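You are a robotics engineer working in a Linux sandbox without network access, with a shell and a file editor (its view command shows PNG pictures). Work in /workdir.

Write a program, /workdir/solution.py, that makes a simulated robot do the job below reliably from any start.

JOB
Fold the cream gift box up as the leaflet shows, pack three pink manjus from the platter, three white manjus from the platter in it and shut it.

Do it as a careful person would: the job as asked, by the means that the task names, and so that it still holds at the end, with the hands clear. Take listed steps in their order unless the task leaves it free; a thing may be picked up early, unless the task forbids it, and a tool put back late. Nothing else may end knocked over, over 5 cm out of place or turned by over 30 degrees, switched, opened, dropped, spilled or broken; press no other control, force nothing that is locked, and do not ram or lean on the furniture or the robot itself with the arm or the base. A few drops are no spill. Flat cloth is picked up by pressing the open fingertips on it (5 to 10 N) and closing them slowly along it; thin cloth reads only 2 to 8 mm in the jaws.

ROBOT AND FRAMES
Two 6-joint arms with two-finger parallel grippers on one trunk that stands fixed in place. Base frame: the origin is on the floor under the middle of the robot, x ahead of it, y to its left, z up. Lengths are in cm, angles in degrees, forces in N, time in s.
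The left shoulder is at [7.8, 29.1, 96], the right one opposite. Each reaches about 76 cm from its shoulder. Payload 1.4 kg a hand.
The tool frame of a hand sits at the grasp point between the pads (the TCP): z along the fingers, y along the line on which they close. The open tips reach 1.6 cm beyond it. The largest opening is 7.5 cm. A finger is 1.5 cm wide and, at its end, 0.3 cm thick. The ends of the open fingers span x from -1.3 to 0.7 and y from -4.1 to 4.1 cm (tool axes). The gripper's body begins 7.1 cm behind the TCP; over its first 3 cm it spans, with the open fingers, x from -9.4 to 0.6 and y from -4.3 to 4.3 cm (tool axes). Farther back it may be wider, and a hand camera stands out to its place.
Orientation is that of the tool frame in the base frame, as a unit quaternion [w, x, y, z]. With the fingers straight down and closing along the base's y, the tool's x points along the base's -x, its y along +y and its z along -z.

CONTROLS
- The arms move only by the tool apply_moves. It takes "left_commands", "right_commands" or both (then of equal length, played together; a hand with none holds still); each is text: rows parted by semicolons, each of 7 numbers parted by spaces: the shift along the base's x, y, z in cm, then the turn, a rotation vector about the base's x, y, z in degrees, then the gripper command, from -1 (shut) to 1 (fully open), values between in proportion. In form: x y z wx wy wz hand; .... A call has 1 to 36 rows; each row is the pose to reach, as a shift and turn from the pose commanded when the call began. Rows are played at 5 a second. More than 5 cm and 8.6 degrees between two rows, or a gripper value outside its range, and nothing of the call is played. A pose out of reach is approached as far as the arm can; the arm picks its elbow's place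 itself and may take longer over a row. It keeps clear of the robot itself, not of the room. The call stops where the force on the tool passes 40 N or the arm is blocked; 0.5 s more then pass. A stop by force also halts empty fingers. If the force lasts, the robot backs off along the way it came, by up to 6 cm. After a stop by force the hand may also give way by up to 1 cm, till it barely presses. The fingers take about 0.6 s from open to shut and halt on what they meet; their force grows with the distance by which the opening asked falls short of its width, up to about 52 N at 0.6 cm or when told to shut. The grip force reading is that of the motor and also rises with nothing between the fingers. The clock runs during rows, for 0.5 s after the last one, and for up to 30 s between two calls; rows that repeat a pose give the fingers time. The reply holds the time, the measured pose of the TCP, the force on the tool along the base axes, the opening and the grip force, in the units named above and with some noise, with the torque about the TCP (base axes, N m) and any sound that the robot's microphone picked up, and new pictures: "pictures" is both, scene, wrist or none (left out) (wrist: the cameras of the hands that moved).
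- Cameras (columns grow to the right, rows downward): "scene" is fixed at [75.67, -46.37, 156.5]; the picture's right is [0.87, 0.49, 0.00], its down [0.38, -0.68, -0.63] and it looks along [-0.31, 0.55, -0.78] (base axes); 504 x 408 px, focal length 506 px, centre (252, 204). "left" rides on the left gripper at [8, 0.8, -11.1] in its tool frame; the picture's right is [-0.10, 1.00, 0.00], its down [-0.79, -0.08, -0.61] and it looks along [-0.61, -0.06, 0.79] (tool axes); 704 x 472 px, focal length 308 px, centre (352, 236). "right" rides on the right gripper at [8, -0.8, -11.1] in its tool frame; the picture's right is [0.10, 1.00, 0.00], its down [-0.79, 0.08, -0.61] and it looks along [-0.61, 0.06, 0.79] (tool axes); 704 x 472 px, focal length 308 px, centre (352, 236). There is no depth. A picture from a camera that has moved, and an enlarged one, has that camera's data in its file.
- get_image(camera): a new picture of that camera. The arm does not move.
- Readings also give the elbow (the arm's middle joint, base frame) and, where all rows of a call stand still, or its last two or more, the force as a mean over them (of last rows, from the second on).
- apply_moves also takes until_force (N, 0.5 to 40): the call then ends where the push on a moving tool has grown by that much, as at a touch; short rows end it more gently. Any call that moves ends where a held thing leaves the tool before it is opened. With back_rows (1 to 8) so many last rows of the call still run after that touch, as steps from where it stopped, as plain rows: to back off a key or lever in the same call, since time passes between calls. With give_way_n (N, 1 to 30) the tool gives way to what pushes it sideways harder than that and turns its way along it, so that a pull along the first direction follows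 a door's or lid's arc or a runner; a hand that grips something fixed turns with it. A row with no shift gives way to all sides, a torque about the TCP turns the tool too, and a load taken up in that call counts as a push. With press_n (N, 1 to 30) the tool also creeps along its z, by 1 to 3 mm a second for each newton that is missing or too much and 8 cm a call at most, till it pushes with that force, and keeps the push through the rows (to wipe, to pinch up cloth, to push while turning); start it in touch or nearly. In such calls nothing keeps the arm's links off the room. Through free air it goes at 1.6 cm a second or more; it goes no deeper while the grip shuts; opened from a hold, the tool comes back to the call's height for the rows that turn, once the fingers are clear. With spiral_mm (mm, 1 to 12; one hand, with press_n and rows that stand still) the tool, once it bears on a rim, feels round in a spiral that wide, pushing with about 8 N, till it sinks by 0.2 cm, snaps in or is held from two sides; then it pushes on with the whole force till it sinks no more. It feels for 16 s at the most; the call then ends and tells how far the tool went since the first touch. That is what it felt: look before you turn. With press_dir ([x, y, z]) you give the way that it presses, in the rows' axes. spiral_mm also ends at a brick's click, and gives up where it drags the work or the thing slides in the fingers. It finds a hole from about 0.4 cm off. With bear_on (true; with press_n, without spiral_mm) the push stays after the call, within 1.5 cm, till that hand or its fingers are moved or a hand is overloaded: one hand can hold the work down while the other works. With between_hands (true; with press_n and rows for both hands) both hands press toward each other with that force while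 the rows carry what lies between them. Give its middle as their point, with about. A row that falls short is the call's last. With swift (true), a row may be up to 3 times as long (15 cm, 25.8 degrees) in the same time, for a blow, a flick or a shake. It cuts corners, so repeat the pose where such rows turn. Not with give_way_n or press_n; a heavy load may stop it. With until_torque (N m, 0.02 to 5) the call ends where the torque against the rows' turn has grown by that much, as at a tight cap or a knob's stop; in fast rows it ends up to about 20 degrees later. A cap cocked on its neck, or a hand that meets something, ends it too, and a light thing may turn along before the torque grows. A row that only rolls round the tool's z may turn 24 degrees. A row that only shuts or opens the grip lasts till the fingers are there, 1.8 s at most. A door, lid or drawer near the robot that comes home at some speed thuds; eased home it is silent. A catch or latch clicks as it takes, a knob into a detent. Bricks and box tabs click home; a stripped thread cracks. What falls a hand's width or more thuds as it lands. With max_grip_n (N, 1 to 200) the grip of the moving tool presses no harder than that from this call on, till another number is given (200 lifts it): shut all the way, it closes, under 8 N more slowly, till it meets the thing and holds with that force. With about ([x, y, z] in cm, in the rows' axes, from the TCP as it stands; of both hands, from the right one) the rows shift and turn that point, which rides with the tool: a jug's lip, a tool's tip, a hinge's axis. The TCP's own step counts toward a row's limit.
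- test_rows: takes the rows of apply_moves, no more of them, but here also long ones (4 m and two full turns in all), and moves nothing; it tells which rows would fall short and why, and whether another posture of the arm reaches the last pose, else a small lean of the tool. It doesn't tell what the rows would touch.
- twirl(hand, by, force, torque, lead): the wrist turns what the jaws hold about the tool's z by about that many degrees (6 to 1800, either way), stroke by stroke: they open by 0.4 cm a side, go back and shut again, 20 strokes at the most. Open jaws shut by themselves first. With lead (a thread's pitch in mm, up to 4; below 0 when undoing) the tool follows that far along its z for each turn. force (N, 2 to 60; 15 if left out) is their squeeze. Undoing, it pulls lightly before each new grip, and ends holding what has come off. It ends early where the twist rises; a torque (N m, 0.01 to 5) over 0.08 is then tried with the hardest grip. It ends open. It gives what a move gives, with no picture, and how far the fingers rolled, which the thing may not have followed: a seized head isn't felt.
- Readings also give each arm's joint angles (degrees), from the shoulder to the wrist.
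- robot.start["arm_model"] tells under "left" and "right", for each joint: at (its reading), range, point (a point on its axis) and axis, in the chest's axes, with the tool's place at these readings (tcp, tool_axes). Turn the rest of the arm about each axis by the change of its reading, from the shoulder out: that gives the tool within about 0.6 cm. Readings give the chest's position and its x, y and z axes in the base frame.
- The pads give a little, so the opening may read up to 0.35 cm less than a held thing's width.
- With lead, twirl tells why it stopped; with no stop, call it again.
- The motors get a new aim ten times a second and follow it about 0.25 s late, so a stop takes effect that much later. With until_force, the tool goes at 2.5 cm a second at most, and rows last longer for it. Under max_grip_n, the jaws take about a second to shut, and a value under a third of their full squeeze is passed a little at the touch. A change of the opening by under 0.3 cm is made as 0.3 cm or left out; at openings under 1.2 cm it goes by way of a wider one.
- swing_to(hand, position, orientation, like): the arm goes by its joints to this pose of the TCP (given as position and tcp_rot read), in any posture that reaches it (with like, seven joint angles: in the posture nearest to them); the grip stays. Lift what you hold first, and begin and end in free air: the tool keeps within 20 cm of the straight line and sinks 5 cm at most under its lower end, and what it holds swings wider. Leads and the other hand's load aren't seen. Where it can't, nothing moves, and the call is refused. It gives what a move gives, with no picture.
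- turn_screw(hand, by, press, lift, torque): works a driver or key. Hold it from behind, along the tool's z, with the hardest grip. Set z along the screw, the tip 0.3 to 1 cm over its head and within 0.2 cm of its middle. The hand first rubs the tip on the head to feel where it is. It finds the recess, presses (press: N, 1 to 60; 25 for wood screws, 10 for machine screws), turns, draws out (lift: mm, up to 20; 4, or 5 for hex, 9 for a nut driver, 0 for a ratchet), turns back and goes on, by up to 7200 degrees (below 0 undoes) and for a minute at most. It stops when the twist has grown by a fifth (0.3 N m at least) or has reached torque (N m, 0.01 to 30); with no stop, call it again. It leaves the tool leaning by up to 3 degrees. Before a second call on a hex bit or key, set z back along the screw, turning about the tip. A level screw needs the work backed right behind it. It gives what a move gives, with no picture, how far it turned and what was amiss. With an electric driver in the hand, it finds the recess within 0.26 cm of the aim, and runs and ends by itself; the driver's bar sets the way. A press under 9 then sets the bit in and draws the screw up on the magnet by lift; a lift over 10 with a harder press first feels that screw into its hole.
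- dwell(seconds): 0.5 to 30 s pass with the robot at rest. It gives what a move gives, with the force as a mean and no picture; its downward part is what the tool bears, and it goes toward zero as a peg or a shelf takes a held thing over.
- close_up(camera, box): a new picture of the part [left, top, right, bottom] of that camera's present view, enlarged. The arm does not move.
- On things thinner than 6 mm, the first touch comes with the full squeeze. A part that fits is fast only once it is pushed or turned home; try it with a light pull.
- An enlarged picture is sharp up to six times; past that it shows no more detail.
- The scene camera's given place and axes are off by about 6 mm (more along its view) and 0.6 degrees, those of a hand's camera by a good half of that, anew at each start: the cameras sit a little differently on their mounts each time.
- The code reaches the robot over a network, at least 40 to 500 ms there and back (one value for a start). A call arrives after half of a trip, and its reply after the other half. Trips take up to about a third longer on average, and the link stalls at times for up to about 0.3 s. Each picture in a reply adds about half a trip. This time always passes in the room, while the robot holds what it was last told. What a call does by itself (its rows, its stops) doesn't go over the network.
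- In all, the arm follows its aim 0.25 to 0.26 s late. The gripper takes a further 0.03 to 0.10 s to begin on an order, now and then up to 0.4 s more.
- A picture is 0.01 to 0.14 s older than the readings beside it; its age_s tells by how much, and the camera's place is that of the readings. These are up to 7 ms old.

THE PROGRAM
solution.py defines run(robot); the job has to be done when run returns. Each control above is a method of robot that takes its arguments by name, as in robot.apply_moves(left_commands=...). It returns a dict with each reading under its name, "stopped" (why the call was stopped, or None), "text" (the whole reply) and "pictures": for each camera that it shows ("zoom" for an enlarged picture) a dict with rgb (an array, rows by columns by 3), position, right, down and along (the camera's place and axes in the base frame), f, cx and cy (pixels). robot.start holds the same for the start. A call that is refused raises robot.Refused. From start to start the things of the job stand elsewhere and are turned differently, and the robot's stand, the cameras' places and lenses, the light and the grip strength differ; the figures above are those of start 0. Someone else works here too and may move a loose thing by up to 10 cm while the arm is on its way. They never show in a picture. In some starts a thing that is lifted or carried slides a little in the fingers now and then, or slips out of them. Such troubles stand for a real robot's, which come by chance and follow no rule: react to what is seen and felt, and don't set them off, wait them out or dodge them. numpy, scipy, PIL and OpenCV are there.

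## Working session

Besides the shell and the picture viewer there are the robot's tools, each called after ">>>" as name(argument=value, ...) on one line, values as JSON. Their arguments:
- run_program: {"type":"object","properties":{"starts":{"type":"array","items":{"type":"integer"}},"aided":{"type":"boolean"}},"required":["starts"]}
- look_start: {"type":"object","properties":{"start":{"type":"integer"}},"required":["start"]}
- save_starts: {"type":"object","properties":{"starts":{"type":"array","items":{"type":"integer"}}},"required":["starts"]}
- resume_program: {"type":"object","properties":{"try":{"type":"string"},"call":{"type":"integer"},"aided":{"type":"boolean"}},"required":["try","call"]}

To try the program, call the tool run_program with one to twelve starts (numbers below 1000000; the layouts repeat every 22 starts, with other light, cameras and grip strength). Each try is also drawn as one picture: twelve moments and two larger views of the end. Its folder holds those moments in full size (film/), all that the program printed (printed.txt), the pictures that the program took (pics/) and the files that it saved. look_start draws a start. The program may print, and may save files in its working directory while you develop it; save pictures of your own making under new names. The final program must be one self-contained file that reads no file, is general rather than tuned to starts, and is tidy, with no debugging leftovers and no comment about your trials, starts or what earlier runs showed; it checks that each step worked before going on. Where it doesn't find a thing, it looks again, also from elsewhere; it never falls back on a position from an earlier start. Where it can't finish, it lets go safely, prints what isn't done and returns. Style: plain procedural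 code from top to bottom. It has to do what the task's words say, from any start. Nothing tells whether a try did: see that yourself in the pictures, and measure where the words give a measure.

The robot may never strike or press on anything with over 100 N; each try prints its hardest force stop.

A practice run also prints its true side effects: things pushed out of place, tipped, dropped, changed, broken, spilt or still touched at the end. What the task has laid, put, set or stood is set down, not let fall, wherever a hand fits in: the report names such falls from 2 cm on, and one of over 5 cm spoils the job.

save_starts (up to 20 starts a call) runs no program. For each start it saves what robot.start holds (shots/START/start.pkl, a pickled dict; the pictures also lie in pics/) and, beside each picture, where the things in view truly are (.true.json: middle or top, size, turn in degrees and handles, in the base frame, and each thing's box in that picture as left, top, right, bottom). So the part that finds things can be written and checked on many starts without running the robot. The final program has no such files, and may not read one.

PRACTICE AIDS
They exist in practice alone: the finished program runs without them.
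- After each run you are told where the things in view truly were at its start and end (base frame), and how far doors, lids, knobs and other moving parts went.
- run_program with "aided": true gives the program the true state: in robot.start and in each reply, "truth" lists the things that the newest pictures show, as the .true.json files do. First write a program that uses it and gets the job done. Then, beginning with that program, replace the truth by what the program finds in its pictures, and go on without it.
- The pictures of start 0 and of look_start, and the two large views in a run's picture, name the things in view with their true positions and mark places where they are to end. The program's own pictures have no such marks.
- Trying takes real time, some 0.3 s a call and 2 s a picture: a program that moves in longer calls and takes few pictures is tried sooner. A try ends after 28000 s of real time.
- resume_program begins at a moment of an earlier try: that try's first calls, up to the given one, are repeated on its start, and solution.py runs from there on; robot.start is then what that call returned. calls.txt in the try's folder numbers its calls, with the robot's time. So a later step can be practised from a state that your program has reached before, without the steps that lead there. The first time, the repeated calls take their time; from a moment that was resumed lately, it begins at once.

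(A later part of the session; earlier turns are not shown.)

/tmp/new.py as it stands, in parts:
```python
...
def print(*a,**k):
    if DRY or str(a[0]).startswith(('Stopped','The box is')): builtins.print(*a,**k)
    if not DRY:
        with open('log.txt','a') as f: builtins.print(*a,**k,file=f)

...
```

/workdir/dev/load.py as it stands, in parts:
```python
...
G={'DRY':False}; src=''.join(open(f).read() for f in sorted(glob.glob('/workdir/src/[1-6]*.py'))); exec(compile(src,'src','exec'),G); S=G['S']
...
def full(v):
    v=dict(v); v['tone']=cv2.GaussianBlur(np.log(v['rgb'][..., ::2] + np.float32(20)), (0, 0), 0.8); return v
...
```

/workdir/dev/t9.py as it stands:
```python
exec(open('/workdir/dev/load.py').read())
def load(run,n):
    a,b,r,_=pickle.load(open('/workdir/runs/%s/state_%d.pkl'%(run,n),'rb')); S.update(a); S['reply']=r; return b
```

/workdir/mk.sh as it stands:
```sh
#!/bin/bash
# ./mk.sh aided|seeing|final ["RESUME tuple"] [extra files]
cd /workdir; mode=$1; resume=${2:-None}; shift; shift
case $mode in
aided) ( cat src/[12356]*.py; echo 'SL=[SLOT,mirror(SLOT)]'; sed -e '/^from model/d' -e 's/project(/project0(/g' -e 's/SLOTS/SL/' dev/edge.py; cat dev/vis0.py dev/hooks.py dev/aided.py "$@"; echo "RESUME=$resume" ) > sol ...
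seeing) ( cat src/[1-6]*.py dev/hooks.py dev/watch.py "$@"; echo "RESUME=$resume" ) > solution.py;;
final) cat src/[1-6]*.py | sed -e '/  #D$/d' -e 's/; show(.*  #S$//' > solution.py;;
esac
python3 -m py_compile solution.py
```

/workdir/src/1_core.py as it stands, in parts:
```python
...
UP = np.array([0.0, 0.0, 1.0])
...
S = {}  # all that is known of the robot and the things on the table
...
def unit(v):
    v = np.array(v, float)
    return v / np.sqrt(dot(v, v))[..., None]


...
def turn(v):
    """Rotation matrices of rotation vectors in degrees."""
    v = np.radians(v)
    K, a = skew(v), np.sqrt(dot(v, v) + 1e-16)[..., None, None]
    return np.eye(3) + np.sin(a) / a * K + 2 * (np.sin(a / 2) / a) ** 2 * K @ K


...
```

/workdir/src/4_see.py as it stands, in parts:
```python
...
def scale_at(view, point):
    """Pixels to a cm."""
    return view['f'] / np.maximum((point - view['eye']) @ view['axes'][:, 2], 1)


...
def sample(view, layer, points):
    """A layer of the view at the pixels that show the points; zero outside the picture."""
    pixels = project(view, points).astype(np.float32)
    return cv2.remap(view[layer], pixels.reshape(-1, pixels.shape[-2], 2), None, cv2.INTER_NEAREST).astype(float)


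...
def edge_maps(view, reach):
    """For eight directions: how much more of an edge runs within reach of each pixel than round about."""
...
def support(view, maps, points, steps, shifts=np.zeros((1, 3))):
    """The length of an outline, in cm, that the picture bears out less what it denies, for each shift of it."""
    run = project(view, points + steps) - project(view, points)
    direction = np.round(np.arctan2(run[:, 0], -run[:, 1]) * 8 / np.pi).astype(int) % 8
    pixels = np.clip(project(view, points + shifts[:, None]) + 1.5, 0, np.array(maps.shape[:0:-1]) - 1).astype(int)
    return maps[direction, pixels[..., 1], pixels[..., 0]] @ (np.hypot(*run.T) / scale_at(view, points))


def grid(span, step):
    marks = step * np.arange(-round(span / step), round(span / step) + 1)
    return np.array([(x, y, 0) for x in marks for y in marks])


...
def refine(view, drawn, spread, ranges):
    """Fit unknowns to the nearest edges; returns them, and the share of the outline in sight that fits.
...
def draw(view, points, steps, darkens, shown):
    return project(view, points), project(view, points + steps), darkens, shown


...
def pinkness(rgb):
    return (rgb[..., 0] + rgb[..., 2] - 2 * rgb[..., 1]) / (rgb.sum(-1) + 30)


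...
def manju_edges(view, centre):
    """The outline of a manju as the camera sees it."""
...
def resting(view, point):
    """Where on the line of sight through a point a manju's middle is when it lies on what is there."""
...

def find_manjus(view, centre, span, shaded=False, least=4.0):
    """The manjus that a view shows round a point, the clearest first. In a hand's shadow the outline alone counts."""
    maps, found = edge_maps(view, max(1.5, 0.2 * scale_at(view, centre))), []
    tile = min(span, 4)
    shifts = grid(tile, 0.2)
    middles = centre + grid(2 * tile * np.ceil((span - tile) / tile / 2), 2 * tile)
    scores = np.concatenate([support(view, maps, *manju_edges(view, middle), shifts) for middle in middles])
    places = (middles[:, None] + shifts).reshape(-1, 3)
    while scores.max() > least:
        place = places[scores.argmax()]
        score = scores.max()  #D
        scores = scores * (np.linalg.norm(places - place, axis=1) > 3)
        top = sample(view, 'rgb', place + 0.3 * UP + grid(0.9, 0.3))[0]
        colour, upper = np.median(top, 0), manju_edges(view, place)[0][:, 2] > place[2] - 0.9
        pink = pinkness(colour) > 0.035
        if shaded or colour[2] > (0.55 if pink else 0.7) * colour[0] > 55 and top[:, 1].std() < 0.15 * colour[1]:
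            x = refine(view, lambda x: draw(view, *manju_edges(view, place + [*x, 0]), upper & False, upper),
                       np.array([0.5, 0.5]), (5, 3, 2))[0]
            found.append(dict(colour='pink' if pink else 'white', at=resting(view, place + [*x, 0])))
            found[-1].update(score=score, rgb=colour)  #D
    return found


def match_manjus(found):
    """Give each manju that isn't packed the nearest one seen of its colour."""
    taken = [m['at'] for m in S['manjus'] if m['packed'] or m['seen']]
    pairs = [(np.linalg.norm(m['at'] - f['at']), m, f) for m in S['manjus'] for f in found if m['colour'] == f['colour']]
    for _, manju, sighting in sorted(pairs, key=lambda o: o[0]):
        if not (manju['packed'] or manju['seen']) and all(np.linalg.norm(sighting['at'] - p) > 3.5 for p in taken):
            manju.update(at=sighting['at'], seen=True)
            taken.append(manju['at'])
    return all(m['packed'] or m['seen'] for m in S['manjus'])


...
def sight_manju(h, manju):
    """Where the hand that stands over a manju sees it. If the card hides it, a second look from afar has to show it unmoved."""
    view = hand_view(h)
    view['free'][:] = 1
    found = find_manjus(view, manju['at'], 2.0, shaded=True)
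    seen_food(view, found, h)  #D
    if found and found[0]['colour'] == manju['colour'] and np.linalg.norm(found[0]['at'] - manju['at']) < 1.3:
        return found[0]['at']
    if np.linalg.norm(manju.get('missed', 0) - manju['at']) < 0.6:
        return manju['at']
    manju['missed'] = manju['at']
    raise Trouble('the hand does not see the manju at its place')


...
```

```bash
cd /workdir && python3 - <<'E'
p='src/4_see.py'; s=open(p).read()
old=s[s.index("def find_manjus("):s.index("def match_manjus(")]
new='''def overturned_colour(view, place, top):
    """The colour of a manju's near flank if it lies with its baked underside up, else None."""
    ring = 2.25 * turn(np.outer(np.arange(-40, 41, 4), UP)) @ unit((view['eye'] - place) * [1, 1, 0])
    flank = np.median(sample(view, 'rgb', place - 0.2 * UP + ring)[0], 0)
    paler = flank[2] * top[0] > 1.03 * flank[0] * top[2] and top[2] > 0.58 * top[0]
    return flank if pinkness(top) < 0.035 and (pinkness(flank) > 0.12 or paler) else None


def find_manjus(view, centre, span, shaded=False, least=4.0):
    """The manjus that a view shows round a point, the clearest first. In a hand's shadow the outline alone counts."""
    maps, found = edge_maps(view, max(1.5, 0.2 * scale_at(view, centre))), []
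    tile = min(span, 4)
    shifts = grid(tile, 0.2)
    middles = centre + grid(2 * tile * np.ceil((span - tile) / tile / 2), 2 * tile)
    scores = np.concatenate([support(view, maps, *manju_edges(view, middle), shifts) for middle in middles])
    places = (middles[:, None] + shifts).reshape(-1, 3)
    while scores.max() > least:
        place = places[scores.argmax()]
        score = scores.max()  #D
        scores = scores * (np.linalg.norm(places - place, axis=1) > 3)
        patch = sample(view, 'rgb', place + 0.3 * UP + grid(0.9, 0.3))[0]
        top, upper = np.median(patch, 0), manju_edges(view, place)[0][:, 2] > place[2] - 0.9
        flank = None if shaded else overturned_colour(view, place, top)
        colour = top if flank is None else flank
        pink = pinkness(colour) > 0.035
        if shaded or colour[2] > (0.55 if pink else 0.7) * colour[0] > 55 and patch[:, 1].std() < 0.15 * top[1]:
            x = refine(view, lambda x: draw(view, *manju_edges(view, place + [*x, 0]), upper & False, upper),
                       np.array([0.5, 0.5]), (5, 3, 2))[0]
            found.append(dict(colour='pink' if pink else 'white', at=resting(view, place + [*x, 0]), overturned=flank is not None))
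            found[-1].update(score=score, rgb=colour)  #D
    return found


'''
s=s.replace(old,new)
a="manju.update(at=sighting['at'], seen=True)"; assert a in s
s=s.replace(a,"manju.update(sighting, seen=True)")
a="""    if found and found[0]['colour'] == manju['colour'] and np.linalg.norm(found[0]['at'] - manju['at']) < 1.3:
        return found[0]['at']
"""; assert a in s
s=s.replace(a,"""    for sighting in found[:1]:
        if np.linalg.norm(sighting['at'] - manju['at']) < 1.3 and (manju['overturned'] or sighting['colour'] == manju['colour']):
            return sighting['at']
""")
open(p,'w').write(s)
E
cat > dev/u4.py <<'E'
exec(open('/workdir/dev/t9.py').read())
import json,glob
from PIL import Image
from multiprocessing import Pool
O={'DRY':False}; exec(compile(''.join(open(f).read() for f in sorted(glob.glob('/workdir/bak/src_115/[1-6]*.py'))),'old','exec'),O)
def both(v,c,span,**k):
    O['S'].update(S)
    a=O['find_manjus'](v,c,span,**k); b=G['find_manjus'](v,c,span,**k)
    same=len(a)==len(b) and all(x['colour']==y['colour'] and np.allclose(x['at'],y['at']) and not y['overturned'] for x,y in zip(a,b))
    return same,[(x['colour'],x['at'].round(1)) for x in a],[(x['colour'],x['at'].round(1),x['overturned']) for x in b]
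def mid(v):
    ray=v['axes']@np.r_[(v['size']/2-v['centre'])/v['f'],1]; return v['eye']+ray*(74.2-v['eye'][2])/ray[2]
def one(f):
    d=pickle.load(open(f,'rb')); v=full(d['view']); S.update(d['S'])
    if 'platter' not in S['things']: return f,None
    if d['h']:
        if not S['manjus']: return f,None
        return f,both(v,G['W'](0,0,1.7),12,least=3.0)
    return f,both(v,mid(v),12)
if __name__=='__main__':
    fs=sorted(glob.glob('/workdir/runs/*/f_*.pkl'))
    with Pool(2) as p: res=p.map(one,fs,chunksize=8)
    bad=[(f,r) for f,r in res if r and not r[0]]
    print(len(res),'views,',len(bad),'differ')
    for f,r in bad[:20]: print(f[14:],r[1],'->',r[2])
    D=load('116_start133',46); S['box']=np.array([36.5,8.2,72.1])-D['e0'],G['turn']([0,0,-50.])
    for n in range(930,941):
        f='/workdir/runs/115_start133/pics/%d_zoom.png'%n
        j=json.load(open(f[:-4]+'.json')); j['rgb']=np.array(Image.open(f).convert('RGB'))
        v=G['view_of'](j,S['scene']['axes'],S['scene']['eye'])
        print(n,both(v,mid(v),12)[2])
E
time OMP_NUM_THREADS=1 python3 dev/u4.py
```

```text
1038 views, 3 differ
082_start43/f_484.pkl [('white', array([47.4,  7.2, 73.7]))] -> [('white', array([47.4,  7.2, 73.7]), True)]
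091_start26/f_587.pkl [('white', array([46.6, -1.8, 73.7]))] -> [('white', array([46.6, -1.8, 73.7]), True)]
091_start43/f_426.pkl [('white', array([46. ,  7.9, 73.7]))] -> [('white', array([46. ,  7.9, 73.7]), True)]
930 [('pink', array([34.8,  6.9, 73.7]), False)]
931 [('white', array([59.9, -6.1, 74.2]), False), ('white', array([65.3, -0.6, 74.2]), False), ('white', array([ 54.4, -11.6,  74.2]), False)]
932 [('pink', array([45.1, -2.4, 73.7]), True), ('pink', array([34.8,  7. , 73.7]), False)]
933 [('pink', array([34.8,  6.9, 73.7]), False)]
934 [('pink', array([45.1, -2.4, 73.7]), True), ('pink', array([34.8,  6.9, 73.7]), False)]
935 []
936 [('white', array([59.9, -6.1, 74.2]), False), ('white', array([65.3, -0.6, 74.2]), False), ('white', array([ 54.4, -11.6,  74.2]), False)]
937 []
938 [('white', array([ 54.4, -11.6,  74.2]), False), ('white', array([59.9, -6.1, 74.2]), False)]
939 [('white', array([65.3, -0.6, 74.2]), False)]
940 [('white', array([59.9, -6.1, 74.2]), False), ('white', array([ 54.4, -11.6,  74.2]), False), ('white', array([65.3, -0.6, 74.2]), False)]
real	4m34.307s
user	8m13.005s
sys	0m15.430s
```

```bash
cd /workdir && ./mk.sh seeing "('116_start133/state_46.pkl',4,'pink')" dev/x_hyb.py
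```

```text
(no output)
```

>>> resume_program(try="115_start133", call=431, aided=true)

```text
start 133: the program ran to its end; ended at 1650 s after 228 calls; force stops 1, the hardest at 40 N; side effects: none; picture: runs/117_start133/film.png
truly, at the start (base frame, cm): cream gift box middle [37.8, 17.5, 72.1], turned -50.0 degrees; pink manju middle [48.6, -6.6, 74.2], turned -45.0 degrees; cream gift box inside top [38.0, 17.6, 72.3], turned -50.0 degrees; pink manju middle [54.1, -1.1, 74.2], turned -45.0 degrees; pink manju middle [59.6, 4.5, 74.2], turned -45.0 degrees; white manju middle [54.2, -12.2, 74.2], turned -45.0 degrees; white manju middle [65.3, -1.2, 74.2], turned -45.0 degrees; white manju middle [59.8, -6.7, 74.2], turned -45.0 degrees; cream gift box front wall middle [30.0, 10.9, 72.1], turned to -0.0 degrees (shut 90.0, open 0.0); cream gift box wall top middle [27.8, 9.1, 72.1], turned to -0.0 degrees (shut 90.0, open 0.0); cream gift box left front ear middle [21.8, 20.6, 72.1], turned to -0.0 degrees (shut 90.0, open 0.0); cream gift box inner wall middle [25.6, 7.2, 72.1], turned to -0.0 degrees (shut 90.0, open 0.0); cream gift box left side middle [29.6, 27.2, 72.1], turned to 0.0 degrees (shut 90.0, open 0.0); cream gift box right front ear middle [38.2, 1.2, 72.1], turned to -0.0 degrees (shut 90.0, open 0.0); cream gift box back wall middle [45.6, 24.1, 72.1], turned to -0.0 degrees (shut 90.0, open 0.0); cream gift box right side middle [46.0, 7.8, 72.1], turned to 0.0 degrees (shut 90.0, open 0.0)
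truly, at the end (base frame, cm): cream gift box middle [36.6, 8.4, 72.1], turned -47.0 degrees; white manju middle [31.0, 10.0, 73.7], turned -70.0 degrees; cream gift box left side middle [29.6, 15.7, 74.7], turned to 90.6 degrees (shut 90.0, open 0.0); cream gift box back wall middle [42.2, 13.7, 74.7], turned to 87.6 degrees (shut 90.0, open 0.0); gift box leaflet middle [67.5, 46.3, 85.3], turned -45.0 degrees; cream gift box lid middle [37.1, 8.9, 77.2], turned to 93.1 degrees (shut 90.0, open 0.0)
truly, parts that move: cream gift box front wall turns from 90 (shut) to 0 (open) degrees: -0 at the start, -0 to 90.6 on the way, 89.4 at the end; cream gift box wall top turns from 90 (shut) to 0 (open) degrees: -0 at the start, -0 to 87.3 on the way, 86.9 at the end; cream gift box left front ear turns from 90 (shut) to 0 (open) degrees: -0 at the start, -15.7 to 149.2 on the way, 89.6 at the end; cream gift box inner wall turns from 90 (shut) to 0 (open) degrees: -0 at the start, -0 to 124 on the way, 92.2 at the end; cream gift box left side turns from 90 (shut) to 0 (open) degrees: 0 at the start, 0 to 141.9 on the way, 90.6 at the end; cream gift box right front ear turns from 90 (shut) to 0 (open) degrees: -0 at the start, -17.7 to 148.6 on the way, 89.6 at the end; cream gift box back wall turns from 90 (shut) to 0 (open) degrees: -0 at the start, -0.7 to 90.5 on the way, 87.6 at the end; cream gift box right side turns from 90 (shut) to 0 (open) degrees: 0 at the start, 0 to 142.6 on the way, 90.1 at the end
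The box is folded, packed and shut.
```

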